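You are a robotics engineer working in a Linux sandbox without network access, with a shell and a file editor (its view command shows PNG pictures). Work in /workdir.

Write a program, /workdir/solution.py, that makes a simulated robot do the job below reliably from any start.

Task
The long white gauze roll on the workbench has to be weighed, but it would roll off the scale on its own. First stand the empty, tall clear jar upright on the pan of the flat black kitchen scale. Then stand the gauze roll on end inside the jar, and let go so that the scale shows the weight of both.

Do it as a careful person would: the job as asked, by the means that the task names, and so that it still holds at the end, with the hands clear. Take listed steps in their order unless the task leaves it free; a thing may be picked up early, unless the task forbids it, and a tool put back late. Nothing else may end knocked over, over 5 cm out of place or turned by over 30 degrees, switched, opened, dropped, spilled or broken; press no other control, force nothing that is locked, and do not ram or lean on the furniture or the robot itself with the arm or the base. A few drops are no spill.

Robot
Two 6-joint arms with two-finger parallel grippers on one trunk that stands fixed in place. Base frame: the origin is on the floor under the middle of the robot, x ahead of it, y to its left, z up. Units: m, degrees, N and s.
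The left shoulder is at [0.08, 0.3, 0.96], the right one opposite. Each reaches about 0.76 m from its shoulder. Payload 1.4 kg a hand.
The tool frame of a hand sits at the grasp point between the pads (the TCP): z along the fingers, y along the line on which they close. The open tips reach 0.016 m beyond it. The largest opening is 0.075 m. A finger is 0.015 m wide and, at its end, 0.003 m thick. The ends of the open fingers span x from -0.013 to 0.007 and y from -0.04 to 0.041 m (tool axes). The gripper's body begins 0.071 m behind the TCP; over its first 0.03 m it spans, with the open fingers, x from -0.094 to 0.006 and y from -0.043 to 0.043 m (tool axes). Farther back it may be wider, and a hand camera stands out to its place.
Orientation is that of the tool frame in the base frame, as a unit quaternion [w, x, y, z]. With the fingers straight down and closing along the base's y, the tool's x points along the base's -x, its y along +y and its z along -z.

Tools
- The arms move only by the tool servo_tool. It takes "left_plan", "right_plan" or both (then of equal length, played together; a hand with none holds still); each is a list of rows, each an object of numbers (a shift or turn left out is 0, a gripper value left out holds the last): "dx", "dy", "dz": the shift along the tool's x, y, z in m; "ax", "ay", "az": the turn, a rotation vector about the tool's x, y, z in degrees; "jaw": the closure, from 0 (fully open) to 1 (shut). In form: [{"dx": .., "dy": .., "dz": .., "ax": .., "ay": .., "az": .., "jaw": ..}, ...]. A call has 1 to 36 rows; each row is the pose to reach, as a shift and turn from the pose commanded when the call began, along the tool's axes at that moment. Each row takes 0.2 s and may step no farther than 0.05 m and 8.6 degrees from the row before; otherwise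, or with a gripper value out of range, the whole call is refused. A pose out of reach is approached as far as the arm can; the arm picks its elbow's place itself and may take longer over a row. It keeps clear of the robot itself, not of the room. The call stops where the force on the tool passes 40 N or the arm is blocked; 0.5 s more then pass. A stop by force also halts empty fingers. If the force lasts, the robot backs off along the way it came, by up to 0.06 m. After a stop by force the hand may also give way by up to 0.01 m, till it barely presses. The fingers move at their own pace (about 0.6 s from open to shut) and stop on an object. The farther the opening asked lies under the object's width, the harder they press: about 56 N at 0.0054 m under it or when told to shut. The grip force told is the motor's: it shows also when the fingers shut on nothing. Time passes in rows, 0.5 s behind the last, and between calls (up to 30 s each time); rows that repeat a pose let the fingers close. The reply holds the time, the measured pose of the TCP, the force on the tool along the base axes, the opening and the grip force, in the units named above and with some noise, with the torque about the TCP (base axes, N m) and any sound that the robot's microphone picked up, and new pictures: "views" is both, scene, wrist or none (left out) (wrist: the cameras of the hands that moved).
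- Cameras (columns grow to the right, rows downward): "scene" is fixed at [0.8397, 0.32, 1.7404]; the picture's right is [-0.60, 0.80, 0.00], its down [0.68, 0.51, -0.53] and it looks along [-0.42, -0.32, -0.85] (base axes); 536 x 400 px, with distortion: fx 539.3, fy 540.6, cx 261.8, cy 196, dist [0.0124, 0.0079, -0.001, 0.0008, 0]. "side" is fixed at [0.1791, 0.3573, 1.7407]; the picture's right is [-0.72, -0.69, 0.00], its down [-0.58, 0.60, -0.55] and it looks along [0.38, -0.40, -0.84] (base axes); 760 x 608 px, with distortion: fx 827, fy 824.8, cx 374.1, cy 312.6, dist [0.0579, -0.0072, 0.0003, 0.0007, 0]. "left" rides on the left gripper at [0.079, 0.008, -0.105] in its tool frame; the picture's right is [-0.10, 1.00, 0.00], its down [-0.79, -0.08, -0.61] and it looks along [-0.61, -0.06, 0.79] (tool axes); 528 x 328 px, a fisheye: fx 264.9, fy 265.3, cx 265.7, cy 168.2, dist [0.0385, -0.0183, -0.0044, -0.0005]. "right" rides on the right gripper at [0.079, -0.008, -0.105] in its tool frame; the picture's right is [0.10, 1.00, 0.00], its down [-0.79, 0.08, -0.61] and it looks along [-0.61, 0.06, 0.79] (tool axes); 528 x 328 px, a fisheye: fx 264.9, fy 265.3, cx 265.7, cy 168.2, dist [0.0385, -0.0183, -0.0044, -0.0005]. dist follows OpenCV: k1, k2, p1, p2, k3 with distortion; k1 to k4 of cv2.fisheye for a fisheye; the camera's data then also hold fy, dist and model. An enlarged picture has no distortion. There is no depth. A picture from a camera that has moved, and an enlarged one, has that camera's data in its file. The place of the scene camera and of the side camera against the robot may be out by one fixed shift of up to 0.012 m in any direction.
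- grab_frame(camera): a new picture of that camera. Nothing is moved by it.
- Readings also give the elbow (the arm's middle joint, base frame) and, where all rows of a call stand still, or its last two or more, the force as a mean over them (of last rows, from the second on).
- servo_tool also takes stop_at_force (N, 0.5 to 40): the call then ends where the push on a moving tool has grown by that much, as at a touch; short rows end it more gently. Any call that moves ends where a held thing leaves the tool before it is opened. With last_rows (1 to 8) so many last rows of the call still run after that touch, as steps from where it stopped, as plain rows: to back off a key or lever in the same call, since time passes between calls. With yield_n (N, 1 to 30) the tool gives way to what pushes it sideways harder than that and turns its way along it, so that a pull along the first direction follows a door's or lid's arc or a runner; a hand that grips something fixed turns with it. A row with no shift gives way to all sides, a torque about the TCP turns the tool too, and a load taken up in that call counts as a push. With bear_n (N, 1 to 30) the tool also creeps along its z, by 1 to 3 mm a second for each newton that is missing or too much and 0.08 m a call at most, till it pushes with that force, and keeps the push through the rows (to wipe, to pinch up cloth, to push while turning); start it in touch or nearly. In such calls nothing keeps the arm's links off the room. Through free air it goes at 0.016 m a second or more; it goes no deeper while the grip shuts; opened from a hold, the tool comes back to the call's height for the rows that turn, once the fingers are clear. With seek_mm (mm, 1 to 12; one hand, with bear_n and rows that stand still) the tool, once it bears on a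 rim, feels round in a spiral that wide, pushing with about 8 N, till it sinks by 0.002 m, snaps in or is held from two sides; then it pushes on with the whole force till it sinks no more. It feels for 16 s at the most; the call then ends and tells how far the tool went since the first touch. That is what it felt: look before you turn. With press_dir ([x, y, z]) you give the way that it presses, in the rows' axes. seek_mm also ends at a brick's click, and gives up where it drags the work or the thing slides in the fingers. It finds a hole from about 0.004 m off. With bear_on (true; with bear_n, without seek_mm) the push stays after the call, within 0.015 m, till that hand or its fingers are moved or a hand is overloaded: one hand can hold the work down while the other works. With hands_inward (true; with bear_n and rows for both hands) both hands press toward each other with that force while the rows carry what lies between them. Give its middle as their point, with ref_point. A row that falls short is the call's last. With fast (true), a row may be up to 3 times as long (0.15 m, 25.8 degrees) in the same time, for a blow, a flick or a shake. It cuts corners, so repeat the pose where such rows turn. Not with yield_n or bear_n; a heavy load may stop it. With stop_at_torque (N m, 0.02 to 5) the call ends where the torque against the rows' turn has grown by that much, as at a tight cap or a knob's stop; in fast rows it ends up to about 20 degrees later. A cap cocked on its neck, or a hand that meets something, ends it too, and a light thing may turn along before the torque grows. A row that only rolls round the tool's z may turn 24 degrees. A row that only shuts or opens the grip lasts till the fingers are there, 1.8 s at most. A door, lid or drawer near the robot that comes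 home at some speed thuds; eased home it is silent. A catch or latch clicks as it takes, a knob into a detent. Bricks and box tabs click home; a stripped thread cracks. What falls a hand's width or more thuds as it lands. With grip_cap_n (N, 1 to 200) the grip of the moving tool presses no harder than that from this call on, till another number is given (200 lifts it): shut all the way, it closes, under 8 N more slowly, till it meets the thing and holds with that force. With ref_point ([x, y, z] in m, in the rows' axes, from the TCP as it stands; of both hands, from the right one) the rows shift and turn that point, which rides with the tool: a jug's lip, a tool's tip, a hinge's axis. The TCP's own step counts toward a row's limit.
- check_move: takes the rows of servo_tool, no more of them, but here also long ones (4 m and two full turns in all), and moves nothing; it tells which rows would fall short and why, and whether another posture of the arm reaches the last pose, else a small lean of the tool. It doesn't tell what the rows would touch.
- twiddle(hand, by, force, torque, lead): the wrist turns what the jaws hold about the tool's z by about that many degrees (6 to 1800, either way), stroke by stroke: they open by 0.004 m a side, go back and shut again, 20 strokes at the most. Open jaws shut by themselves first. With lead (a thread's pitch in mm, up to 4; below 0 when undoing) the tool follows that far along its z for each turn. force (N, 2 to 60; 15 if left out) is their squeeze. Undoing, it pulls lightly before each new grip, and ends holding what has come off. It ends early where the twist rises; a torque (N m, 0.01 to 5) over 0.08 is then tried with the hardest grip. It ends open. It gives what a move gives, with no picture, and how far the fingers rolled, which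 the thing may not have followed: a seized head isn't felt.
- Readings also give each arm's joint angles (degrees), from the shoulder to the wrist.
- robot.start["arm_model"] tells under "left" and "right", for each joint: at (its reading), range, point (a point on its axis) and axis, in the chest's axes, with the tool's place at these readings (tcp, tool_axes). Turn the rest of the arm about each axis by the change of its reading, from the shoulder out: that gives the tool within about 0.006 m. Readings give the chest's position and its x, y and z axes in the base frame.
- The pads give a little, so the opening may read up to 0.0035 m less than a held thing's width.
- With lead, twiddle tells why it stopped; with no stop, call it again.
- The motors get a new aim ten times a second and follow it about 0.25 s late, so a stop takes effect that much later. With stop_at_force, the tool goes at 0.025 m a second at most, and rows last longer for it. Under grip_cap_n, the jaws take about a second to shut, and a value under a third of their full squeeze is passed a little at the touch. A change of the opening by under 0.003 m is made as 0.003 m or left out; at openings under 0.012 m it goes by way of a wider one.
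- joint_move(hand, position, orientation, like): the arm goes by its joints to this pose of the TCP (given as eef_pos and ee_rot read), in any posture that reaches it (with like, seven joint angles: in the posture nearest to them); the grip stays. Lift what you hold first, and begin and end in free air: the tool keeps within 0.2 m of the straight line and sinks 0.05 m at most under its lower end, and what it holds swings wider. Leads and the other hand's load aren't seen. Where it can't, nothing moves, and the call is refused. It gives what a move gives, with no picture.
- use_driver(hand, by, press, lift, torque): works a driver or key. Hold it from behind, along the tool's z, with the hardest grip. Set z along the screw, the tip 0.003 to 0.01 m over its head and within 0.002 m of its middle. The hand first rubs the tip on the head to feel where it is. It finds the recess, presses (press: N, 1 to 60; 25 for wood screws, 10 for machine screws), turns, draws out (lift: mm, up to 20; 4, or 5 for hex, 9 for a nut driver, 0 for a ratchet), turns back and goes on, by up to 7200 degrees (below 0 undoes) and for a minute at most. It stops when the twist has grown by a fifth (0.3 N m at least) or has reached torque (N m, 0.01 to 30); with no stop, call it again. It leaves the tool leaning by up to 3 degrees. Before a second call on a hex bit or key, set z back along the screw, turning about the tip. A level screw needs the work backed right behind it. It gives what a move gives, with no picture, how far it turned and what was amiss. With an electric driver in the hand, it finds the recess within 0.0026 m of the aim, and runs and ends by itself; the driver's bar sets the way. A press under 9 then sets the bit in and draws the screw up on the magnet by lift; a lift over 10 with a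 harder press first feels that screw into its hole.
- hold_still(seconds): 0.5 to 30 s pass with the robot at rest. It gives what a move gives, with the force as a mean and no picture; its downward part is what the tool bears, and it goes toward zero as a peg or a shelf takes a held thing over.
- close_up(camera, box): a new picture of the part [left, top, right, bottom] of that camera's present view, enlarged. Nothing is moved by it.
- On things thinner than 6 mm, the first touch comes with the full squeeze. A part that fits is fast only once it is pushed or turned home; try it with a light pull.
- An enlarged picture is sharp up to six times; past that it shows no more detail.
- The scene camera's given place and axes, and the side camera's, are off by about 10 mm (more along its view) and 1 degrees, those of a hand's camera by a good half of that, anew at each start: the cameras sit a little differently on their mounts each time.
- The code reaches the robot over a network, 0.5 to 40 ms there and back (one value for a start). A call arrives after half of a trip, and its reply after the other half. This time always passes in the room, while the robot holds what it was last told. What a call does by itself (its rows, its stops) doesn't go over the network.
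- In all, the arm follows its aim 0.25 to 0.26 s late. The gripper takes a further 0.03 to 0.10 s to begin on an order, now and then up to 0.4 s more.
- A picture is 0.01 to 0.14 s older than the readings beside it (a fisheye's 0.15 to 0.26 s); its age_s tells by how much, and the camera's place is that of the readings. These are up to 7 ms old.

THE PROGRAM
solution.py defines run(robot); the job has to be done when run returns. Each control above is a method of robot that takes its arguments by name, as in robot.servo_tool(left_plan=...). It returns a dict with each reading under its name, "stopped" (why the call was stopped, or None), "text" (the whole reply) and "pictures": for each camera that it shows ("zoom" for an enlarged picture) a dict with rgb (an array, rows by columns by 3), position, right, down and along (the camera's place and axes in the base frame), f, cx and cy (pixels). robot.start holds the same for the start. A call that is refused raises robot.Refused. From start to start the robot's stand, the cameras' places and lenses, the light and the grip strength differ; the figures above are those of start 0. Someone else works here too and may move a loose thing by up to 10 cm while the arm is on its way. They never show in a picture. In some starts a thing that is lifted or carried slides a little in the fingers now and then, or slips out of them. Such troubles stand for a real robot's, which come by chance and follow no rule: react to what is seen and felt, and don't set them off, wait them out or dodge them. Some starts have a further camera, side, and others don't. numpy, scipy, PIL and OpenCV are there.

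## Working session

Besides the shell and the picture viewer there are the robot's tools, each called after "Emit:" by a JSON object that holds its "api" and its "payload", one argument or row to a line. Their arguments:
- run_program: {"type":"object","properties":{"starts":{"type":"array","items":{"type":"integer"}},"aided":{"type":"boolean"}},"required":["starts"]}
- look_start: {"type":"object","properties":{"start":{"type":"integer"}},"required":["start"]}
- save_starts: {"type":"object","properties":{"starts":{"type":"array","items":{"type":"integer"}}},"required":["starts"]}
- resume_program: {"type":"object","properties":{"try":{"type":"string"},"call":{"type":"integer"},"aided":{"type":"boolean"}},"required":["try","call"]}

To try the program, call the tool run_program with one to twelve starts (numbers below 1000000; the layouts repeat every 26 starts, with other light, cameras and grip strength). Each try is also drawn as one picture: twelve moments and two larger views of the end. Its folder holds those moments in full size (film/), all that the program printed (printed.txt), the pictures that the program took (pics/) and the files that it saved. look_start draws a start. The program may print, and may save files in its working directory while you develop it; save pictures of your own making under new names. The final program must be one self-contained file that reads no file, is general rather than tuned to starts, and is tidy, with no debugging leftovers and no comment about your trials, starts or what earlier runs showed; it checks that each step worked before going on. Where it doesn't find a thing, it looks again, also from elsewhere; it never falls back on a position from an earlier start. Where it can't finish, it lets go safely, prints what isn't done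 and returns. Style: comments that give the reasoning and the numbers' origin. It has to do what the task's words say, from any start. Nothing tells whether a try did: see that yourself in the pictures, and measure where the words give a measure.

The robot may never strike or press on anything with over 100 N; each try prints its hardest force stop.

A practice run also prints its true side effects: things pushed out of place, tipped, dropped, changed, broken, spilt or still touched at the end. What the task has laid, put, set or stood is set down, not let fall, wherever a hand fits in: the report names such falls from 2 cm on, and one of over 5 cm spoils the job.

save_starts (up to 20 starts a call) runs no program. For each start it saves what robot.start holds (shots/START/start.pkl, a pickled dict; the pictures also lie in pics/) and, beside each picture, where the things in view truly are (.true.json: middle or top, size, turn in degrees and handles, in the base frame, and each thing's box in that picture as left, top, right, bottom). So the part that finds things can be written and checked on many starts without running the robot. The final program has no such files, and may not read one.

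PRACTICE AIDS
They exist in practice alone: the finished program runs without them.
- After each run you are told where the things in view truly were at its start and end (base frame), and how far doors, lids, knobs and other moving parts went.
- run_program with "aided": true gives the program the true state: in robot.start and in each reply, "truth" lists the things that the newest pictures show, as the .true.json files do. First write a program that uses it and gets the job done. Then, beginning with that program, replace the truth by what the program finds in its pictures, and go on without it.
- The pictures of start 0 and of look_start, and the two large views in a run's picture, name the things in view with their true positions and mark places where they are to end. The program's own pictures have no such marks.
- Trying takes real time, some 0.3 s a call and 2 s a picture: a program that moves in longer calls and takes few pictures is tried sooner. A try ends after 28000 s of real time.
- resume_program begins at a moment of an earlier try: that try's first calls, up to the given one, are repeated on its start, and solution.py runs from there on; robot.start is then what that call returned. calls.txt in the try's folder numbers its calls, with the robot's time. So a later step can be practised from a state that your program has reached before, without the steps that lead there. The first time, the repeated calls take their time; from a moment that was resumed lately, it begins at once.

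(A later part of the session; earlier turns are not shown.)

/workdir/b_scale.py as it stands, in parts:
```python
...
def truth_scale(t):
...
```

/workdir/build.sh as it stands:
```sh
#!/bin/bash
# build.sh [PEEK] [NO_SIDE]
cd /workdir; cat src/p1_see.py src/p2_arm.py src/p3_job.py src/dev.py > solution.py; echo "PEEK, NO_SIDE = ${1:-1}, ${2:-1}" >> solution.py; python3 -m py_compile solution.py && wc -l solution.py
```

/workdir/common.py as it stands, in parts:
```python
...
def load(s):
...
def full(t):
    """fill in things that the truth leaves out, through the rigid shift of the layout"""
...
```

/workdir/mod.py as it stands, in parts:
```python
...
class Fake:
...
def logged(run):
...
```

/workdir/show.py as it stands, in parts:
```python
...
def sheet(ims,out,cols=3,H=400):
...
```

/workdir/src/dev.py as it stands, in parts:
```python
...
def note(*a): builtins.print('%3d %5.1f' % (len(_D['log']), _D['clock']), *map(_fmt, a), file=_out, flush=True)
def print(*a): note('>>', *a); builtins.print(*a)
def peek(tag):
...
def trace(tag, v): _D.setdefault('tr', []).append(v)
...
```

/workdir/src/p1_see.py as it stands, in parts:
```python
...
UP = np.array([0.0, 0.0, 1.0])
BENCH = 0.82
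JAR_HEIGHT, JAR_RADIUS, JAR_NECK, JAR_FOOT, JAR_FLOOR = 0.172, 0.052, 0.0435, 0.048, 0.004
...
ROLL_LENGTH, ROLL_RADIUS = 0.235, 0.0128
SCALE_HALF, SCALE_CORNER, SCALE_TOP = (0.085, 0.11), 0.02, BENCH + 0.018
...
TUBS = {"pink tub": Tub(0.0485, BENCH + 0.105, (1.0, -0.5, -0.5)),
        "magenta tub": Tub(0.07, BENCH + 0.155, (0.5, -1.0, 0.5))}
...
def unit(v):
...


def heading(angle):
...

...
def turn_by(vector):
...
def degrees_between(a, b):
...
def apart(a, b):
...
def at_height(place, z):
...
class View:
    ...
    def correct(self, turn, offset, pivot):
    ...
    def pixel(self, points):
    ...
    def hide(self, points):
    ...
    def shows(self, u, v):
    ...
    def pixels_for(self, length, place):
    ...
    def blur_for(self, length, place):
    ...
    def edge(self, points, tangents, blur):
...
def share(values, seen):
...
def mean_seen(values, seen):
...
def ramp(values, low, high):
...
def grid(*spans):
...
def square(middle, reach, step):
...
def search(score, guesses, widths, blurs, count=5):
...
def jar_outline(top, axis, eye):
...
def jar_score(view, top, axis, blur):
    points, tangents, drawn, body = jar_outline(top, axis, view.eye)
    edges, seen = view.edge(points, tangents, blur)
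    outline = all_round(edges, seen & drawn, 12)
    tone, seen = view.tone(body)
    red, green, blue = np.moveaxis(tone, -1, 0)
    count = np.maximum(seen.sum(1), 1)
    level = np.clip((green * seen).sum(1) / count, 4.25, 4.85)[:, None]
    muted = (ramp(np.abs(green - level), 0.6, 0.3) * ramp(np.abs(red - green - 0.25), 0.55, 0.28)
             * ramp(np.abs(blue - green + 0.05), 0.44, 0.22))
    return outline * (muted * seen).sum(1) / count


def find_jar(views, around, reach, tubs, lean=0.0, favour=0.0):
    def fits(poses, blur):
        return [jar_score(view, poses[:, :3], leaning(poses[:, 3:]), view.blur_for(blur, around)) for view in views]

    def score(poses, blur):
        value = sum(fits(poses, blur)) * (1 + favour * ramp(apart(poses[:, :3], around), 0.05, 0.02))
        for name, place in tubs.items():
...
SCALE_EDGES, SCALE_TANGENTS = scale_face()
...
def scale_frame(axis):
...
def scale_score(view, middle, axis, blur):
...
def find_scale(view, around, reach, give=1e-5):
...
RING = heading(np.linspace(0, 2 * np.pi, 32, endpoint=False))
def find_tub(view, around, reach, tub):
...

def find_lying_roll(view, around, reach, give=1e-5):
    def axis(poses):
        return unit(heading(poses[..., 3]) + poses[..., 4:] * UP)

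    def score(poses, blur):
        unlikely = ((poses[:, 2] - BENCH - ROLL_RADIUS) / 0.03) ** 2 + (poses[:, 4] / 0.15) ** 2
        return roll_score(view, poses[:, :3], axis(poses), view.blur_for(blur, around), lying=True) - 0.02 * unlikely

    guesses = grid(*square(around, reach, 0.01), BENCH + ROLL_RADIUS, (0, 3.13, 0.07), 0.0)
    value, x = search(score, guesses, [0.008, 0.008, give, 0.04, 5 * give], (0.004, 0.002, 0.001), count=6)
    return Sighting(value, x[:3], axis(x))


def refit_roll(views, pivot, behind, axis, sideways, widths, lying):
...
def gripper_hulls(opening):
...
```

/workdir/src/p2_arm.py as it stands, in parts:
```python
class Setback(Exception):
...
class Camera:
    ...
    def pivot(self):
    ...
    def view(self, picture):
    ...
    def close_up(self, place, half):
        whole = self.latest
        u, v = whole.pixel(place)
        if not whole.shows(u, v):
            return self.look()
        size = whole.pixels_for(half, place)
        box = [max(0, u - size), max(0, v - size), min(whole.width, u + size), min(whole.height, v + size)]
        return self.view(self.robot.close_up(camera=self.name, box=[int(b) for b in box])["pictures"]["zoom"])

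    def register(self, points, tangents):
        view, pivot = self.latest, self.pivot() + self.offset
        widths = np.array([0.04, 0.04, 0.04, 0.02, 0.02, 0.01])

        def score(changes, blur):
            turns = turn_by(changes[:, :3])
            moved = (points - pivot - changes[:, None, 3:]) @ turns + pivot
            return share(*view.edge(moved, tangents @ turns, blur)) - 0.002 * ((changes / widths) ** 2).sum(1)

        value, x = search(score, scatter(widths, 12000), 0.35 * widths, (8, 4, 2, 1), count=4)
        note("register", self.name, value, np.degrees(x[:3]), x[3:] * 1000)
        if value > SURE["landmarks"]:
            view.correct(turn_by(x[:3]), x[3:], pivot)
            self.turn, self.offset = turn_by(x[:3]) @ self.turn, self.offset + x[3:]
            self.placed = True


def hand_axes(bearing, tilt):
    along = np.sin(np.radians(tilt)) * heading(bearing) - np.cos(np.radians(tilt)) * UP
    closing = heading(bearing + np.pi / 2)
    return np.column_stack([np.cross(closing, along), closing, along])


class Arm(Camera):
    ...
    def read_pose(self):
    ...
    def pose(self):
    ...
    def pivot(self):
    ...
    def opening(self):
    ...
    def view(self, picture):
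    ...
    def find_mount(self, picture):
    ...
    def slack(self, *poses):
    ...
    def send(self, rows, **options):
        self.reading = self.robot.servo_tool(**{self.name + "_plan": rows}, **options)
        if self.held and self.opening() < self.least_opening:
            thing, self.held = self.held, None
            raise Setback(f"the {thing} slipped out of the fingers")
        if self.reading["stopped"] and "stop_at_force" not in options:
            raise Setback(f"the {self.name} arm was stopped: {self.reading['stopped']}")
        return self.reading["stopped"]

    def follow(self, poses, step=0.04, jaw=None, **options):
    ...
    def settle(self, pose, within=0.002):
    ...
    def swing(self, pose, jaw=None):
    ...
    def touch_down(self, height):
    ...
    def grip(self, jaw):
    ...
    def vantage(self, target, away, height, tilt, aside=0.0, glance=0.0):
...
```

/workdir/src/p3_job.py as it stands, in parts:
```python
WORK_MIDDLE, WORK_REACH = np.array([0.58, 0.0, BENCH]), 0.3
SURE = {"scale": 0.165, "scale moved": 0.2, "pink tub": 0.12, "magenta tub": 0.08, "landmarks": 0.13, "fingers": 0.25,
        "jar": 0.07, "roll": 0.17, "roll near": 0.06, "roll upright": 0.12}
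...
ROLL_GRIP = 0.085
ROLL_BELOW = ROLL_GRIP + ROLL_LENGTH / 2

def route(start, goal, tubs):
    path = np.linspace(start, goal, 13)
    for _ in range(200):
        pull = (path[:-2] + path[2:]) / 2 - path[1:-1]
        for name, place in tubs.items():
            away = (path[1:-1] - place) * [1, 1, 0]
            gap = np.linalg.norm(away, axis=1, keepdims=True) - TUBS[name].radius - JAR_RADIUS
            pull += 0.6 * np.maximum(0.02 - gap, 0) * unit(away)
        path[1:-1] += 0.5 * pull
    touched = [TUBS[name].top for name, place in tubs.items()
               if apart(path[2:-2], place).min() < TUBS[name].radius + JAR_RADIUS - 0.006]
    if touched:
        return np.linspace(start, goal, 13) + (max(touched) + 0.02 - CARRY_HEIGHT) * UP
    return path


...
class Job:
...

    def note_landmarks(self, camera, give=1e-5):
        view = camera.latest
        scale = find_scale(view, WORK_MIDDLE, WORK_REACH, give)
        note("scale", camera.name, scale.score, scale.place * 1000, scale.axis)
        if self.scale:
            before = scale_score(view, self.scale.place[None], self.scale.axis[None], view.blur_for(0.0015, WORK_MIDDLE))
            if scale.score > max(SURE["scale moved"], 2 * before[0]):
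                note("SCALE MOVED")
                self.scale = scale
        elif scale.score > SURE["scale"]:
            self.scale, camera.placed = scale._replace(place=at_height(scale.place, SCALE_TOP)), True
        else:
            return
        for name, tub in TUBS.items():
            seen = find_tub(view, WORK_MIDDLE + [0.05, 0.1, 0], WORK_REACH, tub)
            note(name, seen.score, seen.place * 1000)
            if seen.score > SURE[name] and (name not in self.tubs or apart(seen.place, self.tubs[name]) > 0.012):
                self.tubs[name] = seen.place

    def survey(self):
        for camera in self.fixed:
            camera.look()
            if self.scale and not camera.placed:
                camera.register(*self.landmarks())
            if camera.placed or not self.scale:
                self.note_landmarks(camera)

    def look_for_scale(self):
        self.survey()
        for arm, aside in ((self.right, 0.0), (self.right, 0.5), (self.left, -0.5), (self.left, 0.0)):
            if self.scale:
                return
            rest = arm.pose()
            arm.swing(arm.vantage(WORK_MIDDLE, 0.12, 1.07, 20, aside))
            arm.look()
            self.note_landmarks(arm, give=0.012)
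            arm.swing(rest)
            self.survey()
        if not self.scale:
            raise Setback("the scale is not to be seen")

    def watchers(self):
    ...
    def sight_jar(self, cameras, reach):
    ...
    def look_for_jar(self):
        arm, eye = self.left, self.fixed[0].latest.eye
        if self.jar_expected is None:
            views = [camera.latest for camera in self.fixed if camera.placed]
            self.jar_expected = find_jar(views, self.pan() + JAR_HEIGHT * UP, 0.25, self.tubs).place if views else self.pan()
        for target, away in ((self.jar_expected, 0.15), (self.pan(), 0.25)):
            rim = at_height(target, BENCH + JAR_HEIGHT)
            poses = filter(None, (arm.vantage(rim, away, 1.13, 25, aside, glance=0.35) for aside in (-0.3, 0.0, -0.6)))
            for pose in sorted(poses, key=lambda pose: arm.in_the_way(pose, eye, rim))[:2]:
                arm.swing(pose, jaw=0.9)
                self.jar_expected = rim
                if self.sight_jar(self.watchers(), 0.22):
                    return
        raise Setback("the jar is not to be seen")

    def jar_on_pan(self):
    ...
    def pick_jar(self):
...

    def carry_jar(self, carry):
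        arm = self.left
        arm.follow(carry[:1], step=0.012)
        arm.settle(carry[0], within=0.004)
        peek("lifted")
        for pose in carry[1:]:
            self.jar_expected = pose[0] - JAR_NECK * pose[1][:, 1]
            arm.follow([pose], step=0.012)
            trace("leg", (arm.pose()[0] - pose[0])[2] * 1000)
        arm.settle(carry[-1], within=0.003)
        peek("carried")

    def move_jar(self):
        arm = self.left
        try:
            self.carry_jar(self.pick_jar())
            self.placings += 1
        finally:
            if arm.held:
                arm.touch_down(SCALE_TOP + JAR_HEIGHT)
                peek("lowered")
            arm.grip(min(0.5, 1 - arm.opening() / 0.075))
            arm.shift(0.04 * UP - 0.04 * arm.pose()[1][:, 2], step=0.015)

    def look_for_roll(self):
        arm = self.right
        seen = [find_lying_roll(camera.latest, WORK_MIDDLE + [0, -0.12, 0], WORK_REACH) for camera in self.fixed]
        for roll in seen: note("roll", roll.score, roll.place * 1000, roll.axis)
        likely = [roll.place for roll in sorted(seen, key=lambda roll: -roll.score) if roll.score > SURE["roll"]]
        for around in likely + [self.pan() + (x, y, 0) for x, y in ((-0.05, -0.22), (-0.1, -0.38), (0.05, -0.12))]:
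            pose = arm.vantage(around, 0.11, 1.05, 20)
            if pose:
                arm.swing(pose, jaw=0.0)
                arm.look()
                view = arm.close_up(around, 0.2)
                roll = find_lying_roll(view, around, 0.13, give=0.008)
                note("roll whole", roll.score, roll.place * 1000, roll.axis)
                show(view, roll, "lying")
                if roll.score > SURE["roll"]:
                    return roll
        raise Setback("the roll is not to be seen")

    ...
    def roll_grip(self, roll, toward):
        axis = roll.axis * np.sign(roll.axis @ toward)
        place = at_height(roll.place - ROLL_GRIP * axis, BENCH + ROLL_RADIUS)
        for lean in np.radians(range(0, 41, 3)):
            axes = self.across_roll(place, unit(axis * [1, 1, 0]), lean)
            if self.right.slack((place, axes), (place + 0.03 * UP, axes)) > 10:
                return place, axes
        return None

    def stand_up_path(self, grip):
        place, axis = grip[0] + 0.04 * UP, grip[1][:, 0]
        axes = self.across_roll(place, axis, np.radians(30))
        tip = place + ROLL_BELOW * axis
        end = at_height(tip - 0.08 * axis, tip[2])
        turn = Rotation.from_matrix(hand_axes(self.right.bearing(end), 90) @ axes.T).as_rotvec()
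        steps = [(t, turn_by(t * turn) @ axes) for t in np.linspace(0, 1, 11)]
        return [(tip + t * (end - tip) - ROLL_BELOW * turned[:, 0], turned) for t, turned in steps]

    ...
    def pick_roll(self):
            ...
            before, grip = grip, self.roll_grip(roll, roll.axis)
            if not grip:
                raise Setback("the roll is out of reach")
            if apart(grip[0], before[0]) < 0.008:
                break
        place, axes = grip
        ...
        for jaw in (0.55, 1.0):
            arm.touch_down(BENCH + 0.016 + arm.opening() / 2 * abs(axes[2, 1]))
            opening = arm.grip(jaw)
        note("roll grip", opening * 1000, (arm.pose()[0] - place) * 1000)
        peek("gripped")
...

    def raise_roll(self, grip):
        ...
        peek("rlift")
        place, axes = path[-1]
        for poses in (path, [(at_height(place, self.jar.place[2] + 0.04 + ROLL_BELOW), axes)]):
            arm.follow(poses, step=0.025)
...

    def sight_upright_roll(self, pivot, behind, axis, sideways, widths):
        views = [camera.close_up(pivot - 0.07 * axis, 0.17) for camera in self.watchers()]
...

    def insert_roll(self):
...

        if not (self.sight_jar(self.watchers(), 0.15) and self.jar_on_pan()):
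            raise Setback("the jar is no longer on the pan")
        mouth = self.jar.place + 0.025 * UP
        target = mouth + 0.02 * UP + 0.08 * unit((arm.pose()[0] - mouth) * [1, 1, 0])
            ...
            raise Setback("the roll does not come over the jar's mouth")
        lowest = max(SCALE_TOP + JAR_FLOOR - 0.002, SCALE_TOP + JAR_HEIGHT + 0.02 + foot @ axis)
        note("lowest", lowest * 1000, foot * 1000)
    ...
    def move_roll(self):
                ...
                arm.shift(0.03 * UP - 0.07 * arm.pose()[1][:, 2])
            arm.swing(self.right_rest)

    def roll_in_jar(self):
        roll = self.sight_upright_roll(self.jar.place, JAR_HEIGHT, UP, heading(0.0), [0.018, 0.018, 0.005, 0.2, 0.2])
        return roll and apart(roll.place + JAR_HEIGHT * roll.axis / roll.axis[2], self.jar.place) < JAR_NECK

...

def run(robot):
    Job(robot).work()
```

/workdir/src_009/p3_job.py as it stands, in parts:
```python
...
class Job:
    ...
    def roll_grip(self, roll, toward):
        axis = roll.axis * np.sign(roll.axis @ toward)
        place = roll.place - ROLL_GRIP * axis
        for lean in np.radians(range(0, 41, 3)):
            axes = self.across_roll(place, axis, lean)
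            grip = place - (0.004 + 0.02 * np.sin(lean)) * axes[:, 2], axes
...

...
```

View /workdir/v/a.jpg

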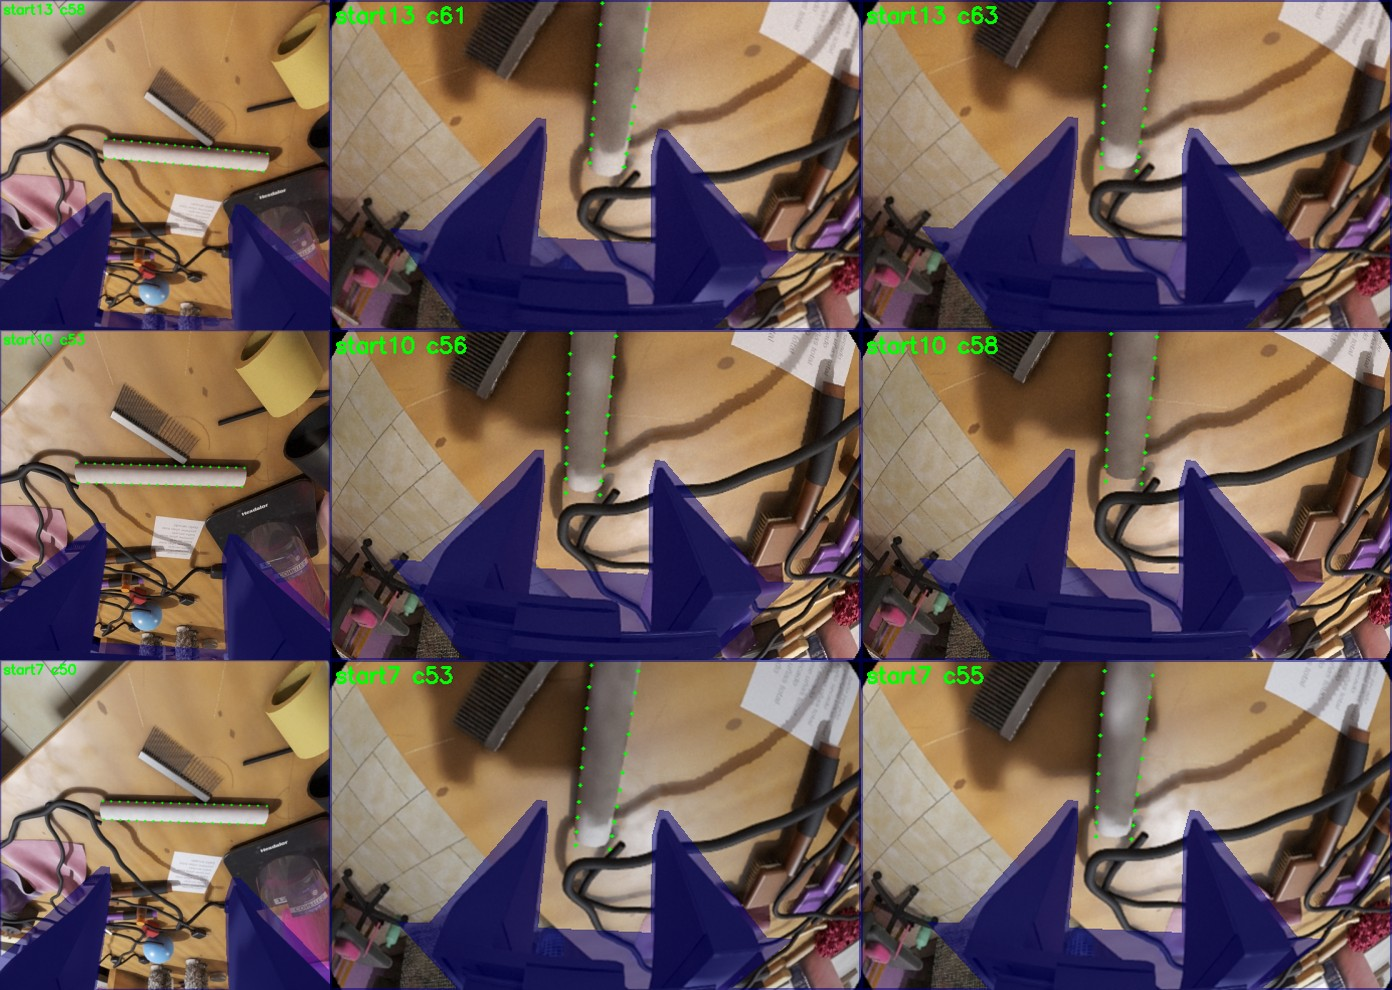

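```bash
cd /workdir && python3 - <<'E'
import sys,cv2,glob
from show import sheet
from mod import *
ims=[]
for r in ('010_start13','010_start10','010_start7'):
    L,F=logged('runs/'+r)
    k=[f for f in F if f[3]=='lying'][:3]
    for (n,v,s,kind),ends in ((k[0],(1,-1)),(k[2],(-1,))):
      for e in ends:
        end=s.place+e*ROLL_LENGTH/2*s.axis
        u,w=v.pixel(end);h=int(v.pixels_for(0.035,end));u=int(u);w=int(w)
        im=v.lens['rgb'][:,:,::-1].copy()
        c=cv2.resize(im[w-h:w+h,u-h:u+h],(300,300),interpolation=cv2.INTER_CUBIC)
        a=unit(np.cross(s.axis,v.eye-end));b=np.cross(a,s.axis)
        P=end+ROLL_RADIUS*(np.cos(np.linspace(0,6.28,16))[:,None]*a+np.sin(np.linspace(0,6.28,16))[:,None]*b)
        for x,y in zip(*v.pixel(P)):cv2.circle(c,(int((x+.5-u+h)*150/h),int((y+.5-w+h)*150/h)),2,(0,255,0),-1)
        ims.append(c)
sheet(ims,'v/a.jpg',3,300)
E
```

```text
(no output)
```

View /workdir/v/a.jpg

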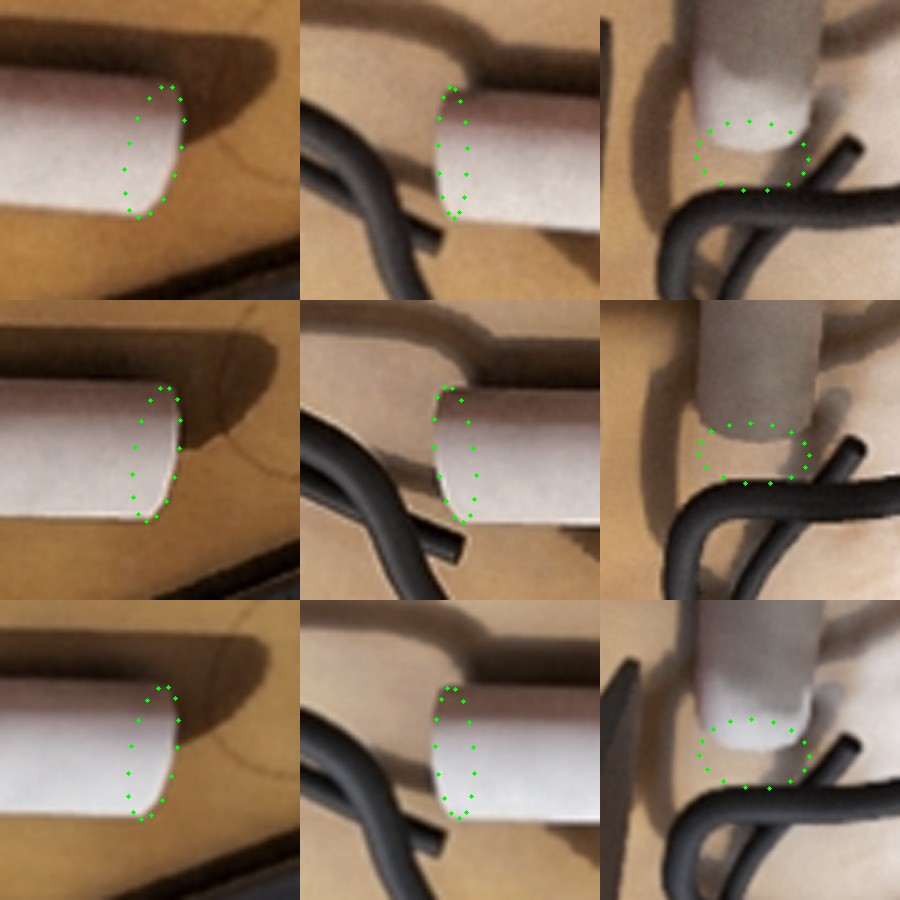

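```bash
cd /workdir && cp -r src src_010 && python3 - <<'E'
import re
p='src/p1_see.py';s=open(p).read()
old=s[s.index("    edges, seen = view.edge(points, tangents, blur)\n    if lying:"):s.index("def find_lying_roll")]
new='''    edges, seen = view.edge(points, tangents, blur)
    tone, tone_seen = view.tone(line)
    if lying:
        depth = max(0.004, 1.5 * blur / view.pixels_for(1.0, middle[0, 0]))
        inside, outside = view.tone(points - depth * normals)[0], view.tone(points + depth * normals)[0]
        edges *= 0.4 + 0.6 * np.maximum(ramp(inside[..., 2] - outside[..., 2], 0, 0.25),
                                        ramp(np.ptp(outside, axis=-1) - np.ptp(inside, axis=-1), 0.1, 0.3))
        tint = mean_seen(tone[..., 0] - tone[..., 2], tone_seen)[:, None]
        edges[:, 40:] *= ramp(inside[:, 40:, 0] - inside[:, 40:, 2] - tint, 0.25, 0.12)
    edges, seen = (a.reshape(len(a), 10, 5) for a in (edges, seen))
    parts, seen = np.maximum(mean_seen(edges, seen), 0) + 0.005, seen.mean(-1)
    outline = share(np.hstack([np.sqrt(parts[:, :4] * parts[:, 4:8]), parts[:, 8:]]),
                    np.hstack([np.minimum(seen[:, :4], seen[:, 4:8]), seen[:, 8:]]))
    return outline * mean_seen(ramp(np.ptp(tone, axis=-1), 0.55, 0.3) * ramp(tone[..., 2], 3.6, 4.1), tone_seen) ** 2


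'''
open(p,'w').write(s.replace(old,new))
E
cat > t_near.py <<'E'
from mod import *
from show import sheet
ims=[]
for r in sys.argv[1].split(','):
    L,F=logged(glob.glob('runs/'+r)[0])
    for n,v,s,kind in F:
        if kind!='lying' or v.lens.get('model')!='fisheye' or abs(s.axis[2])>0.4:continue
        g=s.place-ROLL_GRIP*s.axis
        t=refit_roll([v],g,ROLL_LENGTH-ROLL_BELOW,s.axis,np.cross(UP,s.axis),[0.012,0.007,0.012,0.07,0.07],True)
        print(r,n,'%.2f %.2f'%(s.score,t.score),'along %.0f'%((t.place-s.place)@s.axis*1000))
        end=t.place-ROLL_LENGTH/2*t.axis
        u,w=v.pixel(end);h=int(v.pixels_for(0.035,end));u=int(u);w=int(w)
        c=cv2.resize(v.lens['rgb'][:,:,::-1][w-h:w+h,u-h:u+h],(200,200),interpolation=cv2.INTER_CUBIC)
        a=unit(np.cross(t.axis,v.eye-end));b=np.cross(a,t.axis)
        P=end+ROLL_RADIUS*(np.cos(np.linspace(0,6.28,16))[:,None]*a+np.sin(np.linspace(0,6.28,16))[:,None]*b)
        for x,y in zip(*v.pixel(P)):cv2.circle(c,(int((x+.5-u+h)*100/h),int((y+.5-w+h)*100/h)),2,(0,255,0),-1)
        ims.append(c)
sheet(ims,'v/a.jpg',5,200)
E
python3 t_near.py 010_start13,010_start10,010_start7,010_start4,010_start34; cat b_roll.py
```

```text
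010_start13 61 0.15 0.13 along -12
010_start13 63 0.13 0.12 along -0
010_start10 56 0.15 0.14 along -0
010_start10 58 0.13 0.13 along -0
010_start7 53 0.12 0.12 along -0
010_start7 55 0.10 0.11 along -7
010_start4 80 0.13 0.13 along -5
010_start4 82 0.12 0.11 along -0
010_start34 125 0.12 0.11 along -0
010_start34 127 0.13 0.13 along -0
from mod import *
from common import *
from show import sheet
def true_roll(t):
    r=t['gauze roll'];return np.array(r['centre']),heading(np.radians(r['yaw']))
def false_best(view,around,reach,c,ax,loose):
    def score(p,blur):
        d=p[:,:3]-c;side=np.abs(d@np.cross(ax,UP))
        return roll_score(view,p[:,:3],heading(p[:,3]),view.blur_for(blur,around),True)*((side>0.045)|(np.abs(heading(p[:,3])@ax)<.95))
    return search(score,grid(*square(around,reach,.01),BENCH+ROLL_RADIUS,(0,3.13,.07)),[.008,.008,.008 if loose else 1e-5,.04],(.004,.002,.001),count=6)[0]
if __name__=='__main__':
  if sys.argv[1]=='fixed':
    for s in range(int(sys.argv[2]),int(sys.argv[3])):
        d,t=load(s);c,ax=true_roll(full(t));o=[]
        for cam in('scene','side'):
            v=View(d['pictures'][cam]);around=WORK_MIDDLE+[0,-.15,0];r=find_lying_roll(v,around,.3,False)
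            o.append('%.2f d%3.0f false %.2f'%(r.score,apart(r.place,c)*1000,false_best(v,around,.3,c,ax,False)))
        print(s,' | '.join(o),flush=True)
  else:
    ims=[]
    for run in sys.argv[1:]:
        L,F=logged(run)
        for i,(n,kw,r) in enumerate(L):
            if n=='grab_frame' and kw['camera']=='right':
                v=hand_view(L,i);c,ax=true_roll(truth_at(L,i));r=find_lying_roll(v,c,.12,True)
                ims.append(label(draw(v,r,'lying'),'%d %.2f f%.2f d%.0f'%(i,r.score,false_best(v,c,.12,c,ax,True),apart(r.place,c)*1000)))
    sheet(ims,'v/a.jpg',6,200)
```

View /workdir/v/a.jpg

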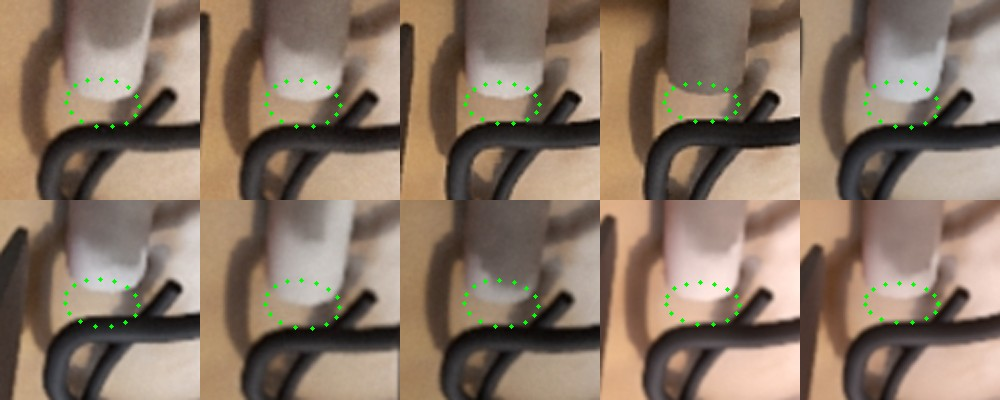

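```bash
cd /workdir && cat > t_prof.py <<'E'
from mod import *
np.set_printoptions(linewidth=220)
for r in sys.argv[1].split(','):
    L,F=logged(glob.glob('runs/'+r)[0])
    for n,v,s,kind in F:
        if kind!='lying' or v.lens.get('model')!='fisheye' or abs(s.axis[2])>0.4:continue
        end=s.place-ROLL_LENGTH/2*s.axis
        d=np.r_[200,160,120,80,50,np.arange(30,-7,-3)]/1000
        P=end+ROLL_RADIUS*UP+d[:,None]*s.axis
        t,seen=v.tone(P)
        print(r[4:],n,'R-B',' '.join('%3.0f'%x for x in 100*(t[:,0]-t[:,2])),'| G-B',' '.join('%2.0f'%x for x in 100*(t[5:,1]-t[5:,2])))
E
python3 t_prof.py 010_start13,010_start10,010_start7,010_start4,010_start34
```

```text
start13 61 R-B  -1  -1  -1  25  22  23  21  19  16  10   8   8   8   8   7  13  31  32 | G-B  9  8  7  7  4  3  3  3  3  3  6 16 17
start13 63 R-B  -3  -3  -3  20  21  16  12   9   8   8   7  12  29  35  35  41  14   8 | G-B  7  5  4  3  3  2  6 15 18 18 21  4  1
start10 56 R-B   0   0   0  16  19  18  15  11   8   6   6   9  34  36  34  43  10   3 | G-B  8  8  5  3  2  2  4 17 19 18 21  4  0
start10 58 R-B  12  12  12  18  18  19  19  20  19  20  18  24  31  32  31  29  11   3 | G-B  9  9  8  8 10  7 10 15 16 15 12  4 -2
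start7 53 R-B   5   5  11  10  10   2  -1  -2  -2  -2  -2   2  14  16  16  13  -0  -7 | G-B -0 -1 -2 -1 -2 -2  0  6  6  6  3 -2 -5
start7 55 R-B   6   6   6   7   9   8   6   4   1  -1  -2   3  17  19  17  22   3  -5 | G-B  3  2  1 -1 -1 -2  1  8 10  8 10  1 -6
start4 80 R-B  -4  -4  18  18  11   5   4   5   5   5   4   5  17  29  27  36  10   4 | G-B  2  2  2  2  2  2  2  8 15 13 18  1 -1
start4 82 R-B   2   2  19  10  15  15  16  15  13  10   6  10  26  31  30  34   9   3 | G-B  6  7  5  5  4  2  5 14 16 15 17  2 -1
start34 125 R-B  -0  -0  -0  21  20  18  14  12  12  12  12  13  23  30  30  36  15   7 | G-B  5  4  3  3  3  3  3  8 12 13 13  2 -2
start34 127 R-B  -0  -0  -0  21  21  20  20  20  18  14  12  12  23  26  28  34  17   7 | G-B  6  6  6  4  3  3  3  8 11 11 13  3 -3
```

```bash
cd /workdir && python3 - <<'E'
p='src/p1_see.py';s=open(p).read()
old=s[s.index("        tint = mean_seen("):s.index("    edges, seen = (a.reshape(len(a), 10, 5)")]
new='''        deeper = view.tone(points[:, 40:] - (depth + 0.01) * normals[:, 40:])[0]
        edges[:, 40:] *= ramp((inside[:, 40:] - deeper) @ (1.0, 0.0, -1.0), 0.14, 0.05)
'''
open(p,'w').write(s.replace(old,new))
E
python3 t_near.py 010_start13,010_start10,010_start7,010_start4,010_start34
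```

```text
010_start13 61 0.15 0.15 along -2
010_start13 63 0.13 0.14 along 10
010_start10 56 0.15 0.12 along -1
010_start10 58 0.13 0.11 along -1
010_start7 53 0.12 0.13 along 9
010_start7 55 0.10 0.09 along 4
010_start4 80 0.13 0.15 along 3
010_start4 82 0.12 0.10 along -0
010_start34 125 0.12 0.13 along 5
010_start34 127 0.13 0.11 along -0
```

View /workdir/v/a.jpg

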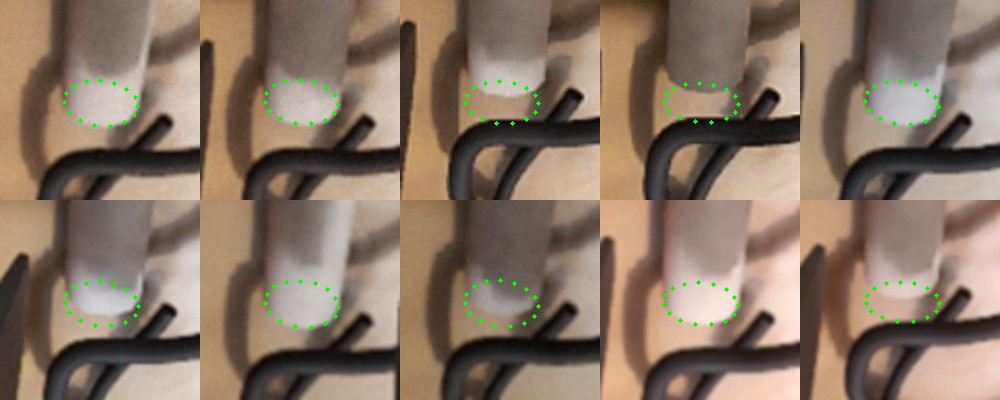

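```bash
cd /workdir && python3 - <<'E'
p='src/p1_see.py';s=open(p).read()
old=s[s.index("        deeper = view.tone("):s.index("    edges, seen = (a.reshape(len(a), 10, 5)")]
new='''        brink, deeper = (view.tone(points[:, 40:] - d * normals[:, 40:])[0] for d in (depth / 2, depth + 0.01))
        edges[:, 40:] *= ramp((brink - deeper) @ (1.0, 0.0, -1.0), 0.14, 0.05)
'''
open(p,'w').write(s.replace(old,new))
E
python3 t_near.py 010_start13,010_start10,010_start7,010_start4,010_start34; cat b_rel.py | head -40
```

```text
010_start13 61 0.15 0.15 along -2
010_start13 63 0.13 0.14 along 11
010_start10 56 0.15 0.17 along 9
010_start10 58 0.13 0.12 along -0
010_start7 53 0.12 0.14 along 6
010_start7 55 0.10 0.13 along 5
010_start4 80 0.13 0.15 along 3
010_start4 82 0.12 0.10 along 0
010_start34 125 0.12 0.14 along 3
010_start34 127 0.13 0.10 along -0
from b_scale import *
E=[]
for s in range(int(sys.argv[1]),int(sys.argv[2])):
    d,t=load(s);t=full(t);c,ax=truth_scale(t);row=[]
    for give in(1e-5,.012):
        v=View(d['pictures']['scene']);r=find_scale(v,c,.07,give)
        ray=r.place-v.eye;k=(SCALE_TOP-v.eye[2])/ray[2];p=v.eye+k*ray;v.eye=v.eye+(p-r.place)
        o=[r.score*100,(k-1)*1000]
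        for n,tub in TUBS.items():
            T=np.array(t[n]['centre']);q=find_tub(v,T+p-c,.04,tub);o+=[q.score*100,apart(q.place-p,T-c)*1000]
        T=np.array(t['gauze roll']['centre']);q=find_lying_roll(v,T+p-c,.03);o+=[apart(q.place-p,T-c)*1000]
        row+=o
    E.append(row)
np.save('rel%s.npy'%sys.argv[1],E)
```

View /workdir/v/a.jpg

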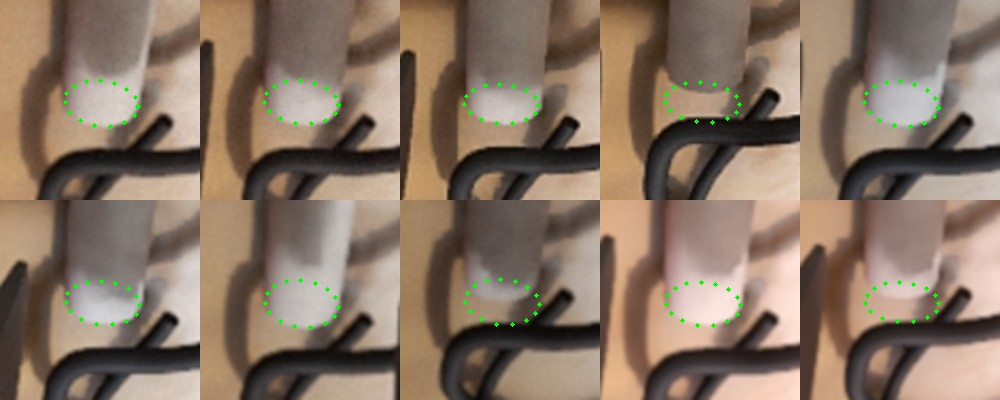

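```bash
cd /workdir && cat > t_vis.py <<'E'
from mod import *
from common import *
R={}
for s in (0,4,5,7,13,34):
    d,t=load(s);t=full(t);arm=Arm(Fake(d),'left')
    pan=np.array(t['kitchen scale pan']['top']);sc=np.array(t['kitchen scale']['centre']);ax=unit((pan-sc)*[1,1,0])
    tubs=np.vstack([at_height(t[n]['centre'],TUBS[n].top)+TUBS[n].radius*RING for n in TUBS])
    scale=at_height(sc,SCALE_TOP)+SCALE_EDGES@scale_frame(ax)
    pic=d['pictures']['left'];p0,A0=arm.read_pose()
    for away,h,tilt,gl in [(a,h,ti,g) for a,h in((.15,1.13),(.15,1.17),(.2,1.15)) for ti in (25,40) for g in (.35,.5,.65)]:
      for aside in(-.3,0,-.6):
        rim=at_height(pan,.992);pose=arm.vantage(rim,away,h,tilt,aside,gl)
        if not pose:continue
        v=View(pic);v.correct(pose[1]@A0.T,pose[0]-p0,p0)
        for hull in gripper_hulls(.0075):v.hide(pose[0]+hull@pose[1].T)
        roll=at_height(pan,1.035)+np.linspace(0,.235,20)[:,None]*UP
        roll=np.vstack([roll+o for o in .025*RING[::8]])
        jar=jar_outline(at_height(pan,1.01)[None],UP[None],v.eye)[0][0]
        f=lambda P:v.shows(*v.pixel(P)).mean()
        R.setdefault((away,h,tilt,gl),[]).append([f(roll),f(roll.reshape(4,20,3)[:,:6].reshape(-1,3)),f(jar),f(scale),f(tubs),arm.slack(pose)/100])
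for k,v in R.items():print(k,len(v),np.round(np.mean(v,0),2),np.round(np.min(v,0),2))
E
python3 t_vis.py
```

```text
(0.15, 1.13, 25, 0.35) 18 [0.48 0.99 0.97 0.8  0.79 0.08] [0.38 0.92 0.83 0.31 0.5  0.05]
(0.15, 1.13, 25, 0.5) 18 [0.66 1.   0.96 0.75 0.7  0.1 ] [0.57 1.   0.87 0.4  0.5  0.05]
(0.15, 1.13, 25, 0.65) 18 [0.84 1.   0.94 0.7  0.66 0.1 ] [0.8  1.   0.84 0.35 0.5  0.06]
(0.15, 1.13, 40, 0.35) 18 [0.55 1.   0.88 0.54 0.59 0.14] [0.52 1.   0.83 0.31 0.5  0.06]
(0.15, 1.13, 40, 0.5) 18 [0.7  1.   0.86 0.52 0.57 0.14] [0.68 1.   0.81 0.4  0.5  0.07]
(0.15, 1.13, 40, 0.65) 18 [0.83 1.   0.85 0.48 0.55 0.13] [0.79 1.   0.79 0.35 0.5  0.05]
(0.15, 1.17, 25, 0.35) 18 [0.75 1.   0.83 0.38 0.47 0.11] [0.68 1.   0.67 0.   0.09 0.06]
(0.15, 1.17, 25, 0.5) 18 [0.87 1.   0.82 0.39 0.48 0.11] [0.8  1.   0.67 0.   0.14 0.05]
(0.15, 1.17, 25, 0.65) 18 [0.91 1.   0.8  0.36 0.46 0.11] [0.88 1.   0.67 0.   0.12 0.06]
(0.15, 1.17, 40, 0.35) 18 [0.75 1.   0.83 0.38 0.47 0.11] [0.68 1.   0.67 0.   0.09 0.06]
(0.15, 1.17, 40, 0.5) 18 [0.87 1.   0.82 0.39 0.48 0.11] [0.8  1.   0.67 0.   0.14 0.05]
(0.15, 1.17, 40, 0.65) 18 [0.91 1.   0.8  0.36 0.46 0.11] [0.88 1.   0.67 0.   0.12 0.06]
(0.2, 1.15, 25, 0.35) 18 [0.6  1.   0.94 0.69 0.74 0.08] [0.51 1.   0.78 0.15 0.33 0.05]
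(0.2, 1.15, 25, 0.5) 18 [0.75 1.   0.95 0.74 0.74 0.08] [0.68 1.   0.82 0.33 0.5  0.05]
(0.2, 1.15, 25, 0.65) 18 [0.88 1.   0.93 0.68 0.72 0.09] [0.85 1.   0.8  0.29 0.5  0.05]
(0.2, 1.15, 40, 0.35) 18 [0.65 1.   0.88 0.55 0.62 0.12] [0.6  1.   0.78 0.15 0.33 0.06]
(0.2, 1.15, 40, 0.5) 18 [0.77 1.   0.9  0.59 0.63 0.12] [0.72 1.   0.82 0.33 0.5  0.06]
(0.2, 1.15, 40, 0.65) 18 [0.88 1.   0.87 0.53 0.59 0.11] [0.85 1.   0.8  0.29 0.5  0.06]
```

```bash
cd /workdir && python3 - <<'E'
def sub(p,pairs):
    s=open(p).read()
    for a,b in pairs:
        if isinstance(a,tuple):
            i=s.index(a[0]);j=s.index(a[1],i);s=s[:i]+b+s[j:]
        else:
            assert s.count(a)==1,(a,s.count(a));s=s.replace(a,b)
    open(p,'w').write(s)
open('ed.py','w').write('''def sub(p,pairs):
    s=open(p).read()
    for a,b in pairs:
        if isinstance(a,tuple):
            i=s.index(a[0]);j=s.index(a[1],i);s=s[:i]+b+s[j:]
        else:
            assert s.count(a)==1,(a,s.count(a));s=s.replace(a,b)
    open(p,'w').write(s)
''')
sub('src/p2_arm.py',[
("        if not whole.shows(u, v):\n","        if not (0 < u < whole.width and 0 < v < whole.height):\n"),
("    def register(self, points, tangents):",'''    def adjust(self, turn, offset):
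        self.latest.correct(turn, offset, self.pivot() + self.offset)
        self.turn, self.offset, self.placed = turn @ self.turn, self.offset + offset, True

    def register(self, points, tangents):'''),
(("            view.correct(turn_by(x[:3]), x[3:], pivot)","\n\ndef hand_axes"),"            self.adjust(turn_by(x[:3]), x[3:])\n"),
('''        self.reading = self.robot.servo_tool(**{self.name + "_plan": rows}, **options)
''','''        try:
            self.reading = self.robot.servo_tool(**{self.name + "_plan": rows}, **options)
        except self.robot.Refused as refusal:
            raise Setback(f"a move of the {self.name} arm was refused: {refusal}") from refusal
'''),
])
sub('src/p3_job.py',[
(("SURE = {","def route"),'''SURE = {"scale": 0.19, "pink tub": 0.12, "magenta tub": 0.08, "moved": 0.2, "landmarks": 0.13, "fingers": 0.25,
        "jar": 0.07, "roll": 0.17, "roll near": 0.06, "roll upright": 0.12, "roll in jar": 0.16}
CARRY_HEIGHT = SCALE_TOP + 0.022
PINCH_DEPTH = 0.017
ROLL_GRIP = 0.08
ROLL_BELOW = ROLL_GRIP + ROLL_LENGTH / 2


'''),
(("    def note_landmarks","    def survey"),'''    def note_landmarks(self, camera):
        view = camera.latest
        scale = find_scale(view, WORK_MIDDLE, WORK_REACH, give=1e-5 if self.scale else 0.012)
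        note("scale", camera.name, scale.score, scale.place * 1000, scale.axis)
        if self.scale:
            before = scale_score(view, self.scale.place[None], self.scale.axis[None], view.blur_for(0.0015, WORK_MIDDLE))
            if scale.score > max(SURE["moved"], 2 * before[0]):
                note("SCALE MOVED")
                self.scale = scale
        elif scale.score > SURE["scale"]:
            sight = scale.place - view.eye
            shift = sight * (SCALE_TOP - scale.place[2]) / sight[2]
            camera.adjust(np.eye(3), shift)
            self.scale = scale._replace(place=scale.place + shift)
        else:
            return
        for name, tub in TUBS.items():
            seen = find_tub(view, WORK_MIDDLE + [0.05, 0.1, 0], WORK_REACH, tub)
            note(name, seen.score, seen.place * 1000)
            known = name in self.tubs
            if seen.score > SURE["moved" if known else name] and not (known and apart(seen.place, self.tubs[name]) < 0.012):
                self.tubs[name] = seen.place

'''),
("self.note_landmarks(arm, give=0.012)","self.note_landmarks(arm)"),
("glance=0.35","glance=0.6"),
(("    def carry_jar","    def look_for_roll"),'''    def carry_jar(self, carry):
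        arm = self.left
        firm, slid = arm.opening(), 0.0
        self.way_back = [arm.pose()]
        for leg, (place, axes) in enumerate(carry):
            self.jar_expected = place - JAR_NECK * axes[:, 1]
            arm.follow([(place + slid * UP, axes)], step=0.012)
            if leg in (0, len(carry) - 1):
                arm.settle((place + slid * UP, axes), within=0.004)
                peek("lifted" if leg == 0 else "carried")
            trace("leg", (arm.pose()[0] - place)[2] * 1000)
            self.way_back.append((place + 0.01 * UP, axes))
            if not slid and arm.opening() < firm - 0.001:
                note("SLID", leg, arm.opening() * 1000)
                if leg < 2:
                    raise Setback("the jar slid in the fingers")
                slid = 0.01
                arm.shift(slid * UP)
        return slid

    def move_jar(self):
        arm = self.left
        try:
            slid = self.carry_jar(self.pick_jar())
            arm.touch_down(SCALE_TOP + JAR_HEIGHT + slid)
            peek("lowered")
            self.placings += 1
        except Setback:
            if arm.held:
                arm.follow(self.way_back[:0:-1], step=0.012)
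                arm.touch_down(self.way_back[0][0][2] + 0.015)
            raise
        finally:
            arm.grip(min(0.5, 1 - arm.opening() / 0.075))
            arm.shift(0.04 * UP - 0.04 * arm.pose()[1][:, 2], step=0.015)

'''),
("        place = at_height(roll.place - ROLL_GRIP * axis, BENCH + ROLL_RADIUS)\n",
"        place = roll.place - ROLL_GRIP * axis\n        place[2] = max(place[2] - 0.01, BENCH + ROLL_RADIUS)\n"),
("grip[0] + 0.04 * UP, grip[1][:, 0]","grip[0] + 0.05 * UP, grip[1][:, 0]"),
("        end = at_height(tip - 0.08 * axis, tip[2])\n","        end = tip + max(0.13 - apart(tip, self.jar.place), 0) * unit((tip - self.jar.place) * [1, 1, 0])\n"),
("arm.touch_down(BENCH + 0.016 + arm.opening() / 2 * abs(axes[2, 1]))","arm.touch_down(place[2] + 0.003 + arm.opening() / 2 * abs(axes[2, 1]))"),
(("        place, axes = path[-1]\n","    def sight_upright_roll"),'''        arm.follow(path, step=0.025)
        self.way_back += path
        peek("rstand")
        if not (self.sight_jar(self.watchers(), 0.15) and self.jar_on_pan()):
            raise Setback("the jar is no longer on the pan")
        place, axes = path[-1]
        self.way_back.append((at_height(place, self.jar.place[2] + 0.04 + ROLL_BELOW), axes))
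        arm.follow(self.way_back[-1:], step=0.03)
        peek("rup")

'''),
('''        if not (self.sight_jar(self.watchers(), 0.15) and self.jar_on_pan()):
            raise Setback("the jar is no longer on the pan")
        mouth =''','''        mouth ='''),
("max(SCALE_TOP + JAR_FLOOR - 0.002,","max(SCALE_TOP + JAR_FLOOR - 0.004,"),
("            arm.swing(self.right_rest)","            arm.swing(arm.rest)"),
(("        return roll and apart(","def run(robot)"),'''        if not roll or roll.score < SURE["roll in jar"]:
            return False
        crossing = roll.place + JAR_HEIGHT * roll.axis / roll.axis[2]
        return apart(roll.place, self.jar.place) < JAR_RADIUS and apart(crossing, self.jar.place) < JAR_NECK

    def advance(self):
        if not self.scale:
            self.look_for_scale()
        self.look_for_jar()
        if not self.jar_on_pan():
            self.move_jar()
        elif self.roll_released and self.roll_in_jar():
            return True
        else:
            self.move_roll()
        return False

    def work(self):
        for arm in (self.left, self.right):
            arm.follow([(at_height(arm.pose()[0] - [0.03, 0, 0], 1.02), hand_axes(0.0, 20))])
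            arm.find_mount(self.robot.grab_frame(camera=arm.name)["pictures"][arm.name])
            arm.rest = arm.pose()
        setbacks = []
        for _ in range(14):
            try:
                if self.advance():
                    print("done")
                    break
            except Setback as setback:
                print("Setback:", setback)
                setbacks.append(str(setback))
                if setbacks.count(str(setback)) == (2 if "not to be seen" in str(setback) else 4):
                    break
        self.left.swing(self.left.rest)


'''),
])
E
cat > b_scale3.py <<'E'
from b_scale import *
for s in range(int(sys.argv[1]),int(sys.argv[2])):
    d,t=load(s);t=full(t);c,ax=truth_scale(t);o=[]
    for cam in('scene',):
        v=View(d['pictures'][cam]);r=find_scale(v,WORK_MIDDLE,WORK_REACH,.012)
        def score(xs,blur):return scale_score(v,xs[:,:3],heading(xs[:,3]),blur)*((apart(xs[:,:3],r.place)>.05)|(heading(xs[:,3])@r.axis<.9))
        f=search(score,grid(*square(WORK_MIDDLE,WORK_REACH,0.012),SCALE_TOP,(0,6.2,0.105)),[.008,.008,.012,.06],[v.blur_for(l,WORK_MIDDLE) for l in(.007,.003,.0015)],count=8)[0]
        o.append('%.2f/%.2f a%.0f'%(r.score,f,degrees_between(r.axis,ax)))
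    print(s,*o,end=' | ',flush=True)
E
(python3 b_scale3.py 0 20 > o1.txt &  python3 b_scale3.py 20 40 > o2.txt; wait); cat o1.txt o2.txt; ./build.sh 1 1
```

```text
0 0.52/0.29 a1 | 1 0.42/0.23 a1 | 2 0.30/0.13 a1 | 3 0.43/0.23 a0 | 4 0.36/0.25 a1 | 5 0.39/0.22 a3 | 6 0.38/0.21 a2 | 7 0.25/0.18 a1 | 8 0.25/0.19 a1 | 9 0.53/0.32 a2 | 10 0.24/0.13 a2 | 11 0.30/0.18 a0 | 12 0.34/0.23 a1 | 13 0.34/0.20 a2 | 14 0.52/0.30 a0 | 15 0.37/0.24 a1 | 16 0.33/0.20 a0 | 17 0.28/0.19 a1 | 18 0.26/0.17 a2 | 19 0.32/0.21 a1 | 20 0.29/0.27 a0 | 21 0.25/0.15 a2 | 22 0.29/0.17 a1 | 23 0.22/0.15 a2 | 24 0.46/0.25 a1 | 25 0.43/0.23 a0 | 26 0.33/0.19 a0 | 27 0.35/0.22 a2 | 28 0.31/0.22 a2 | 29 0.48/0.31 a0 | 30 0.51/0.28 a2 | 31 0.40/0.24 a2 | 32 0.34/0.26 a0 | 33 0.30/0.16 a1 | 34 0.26/0.13 a2 | 35 0.34/0.20 a2 | 36 0.35/0.19 a2 | 37 0.55/0.32 a1 | 38 0.39/0.21 a1 | 39 0.34/0.19 a2 | 1138 solution.py
```

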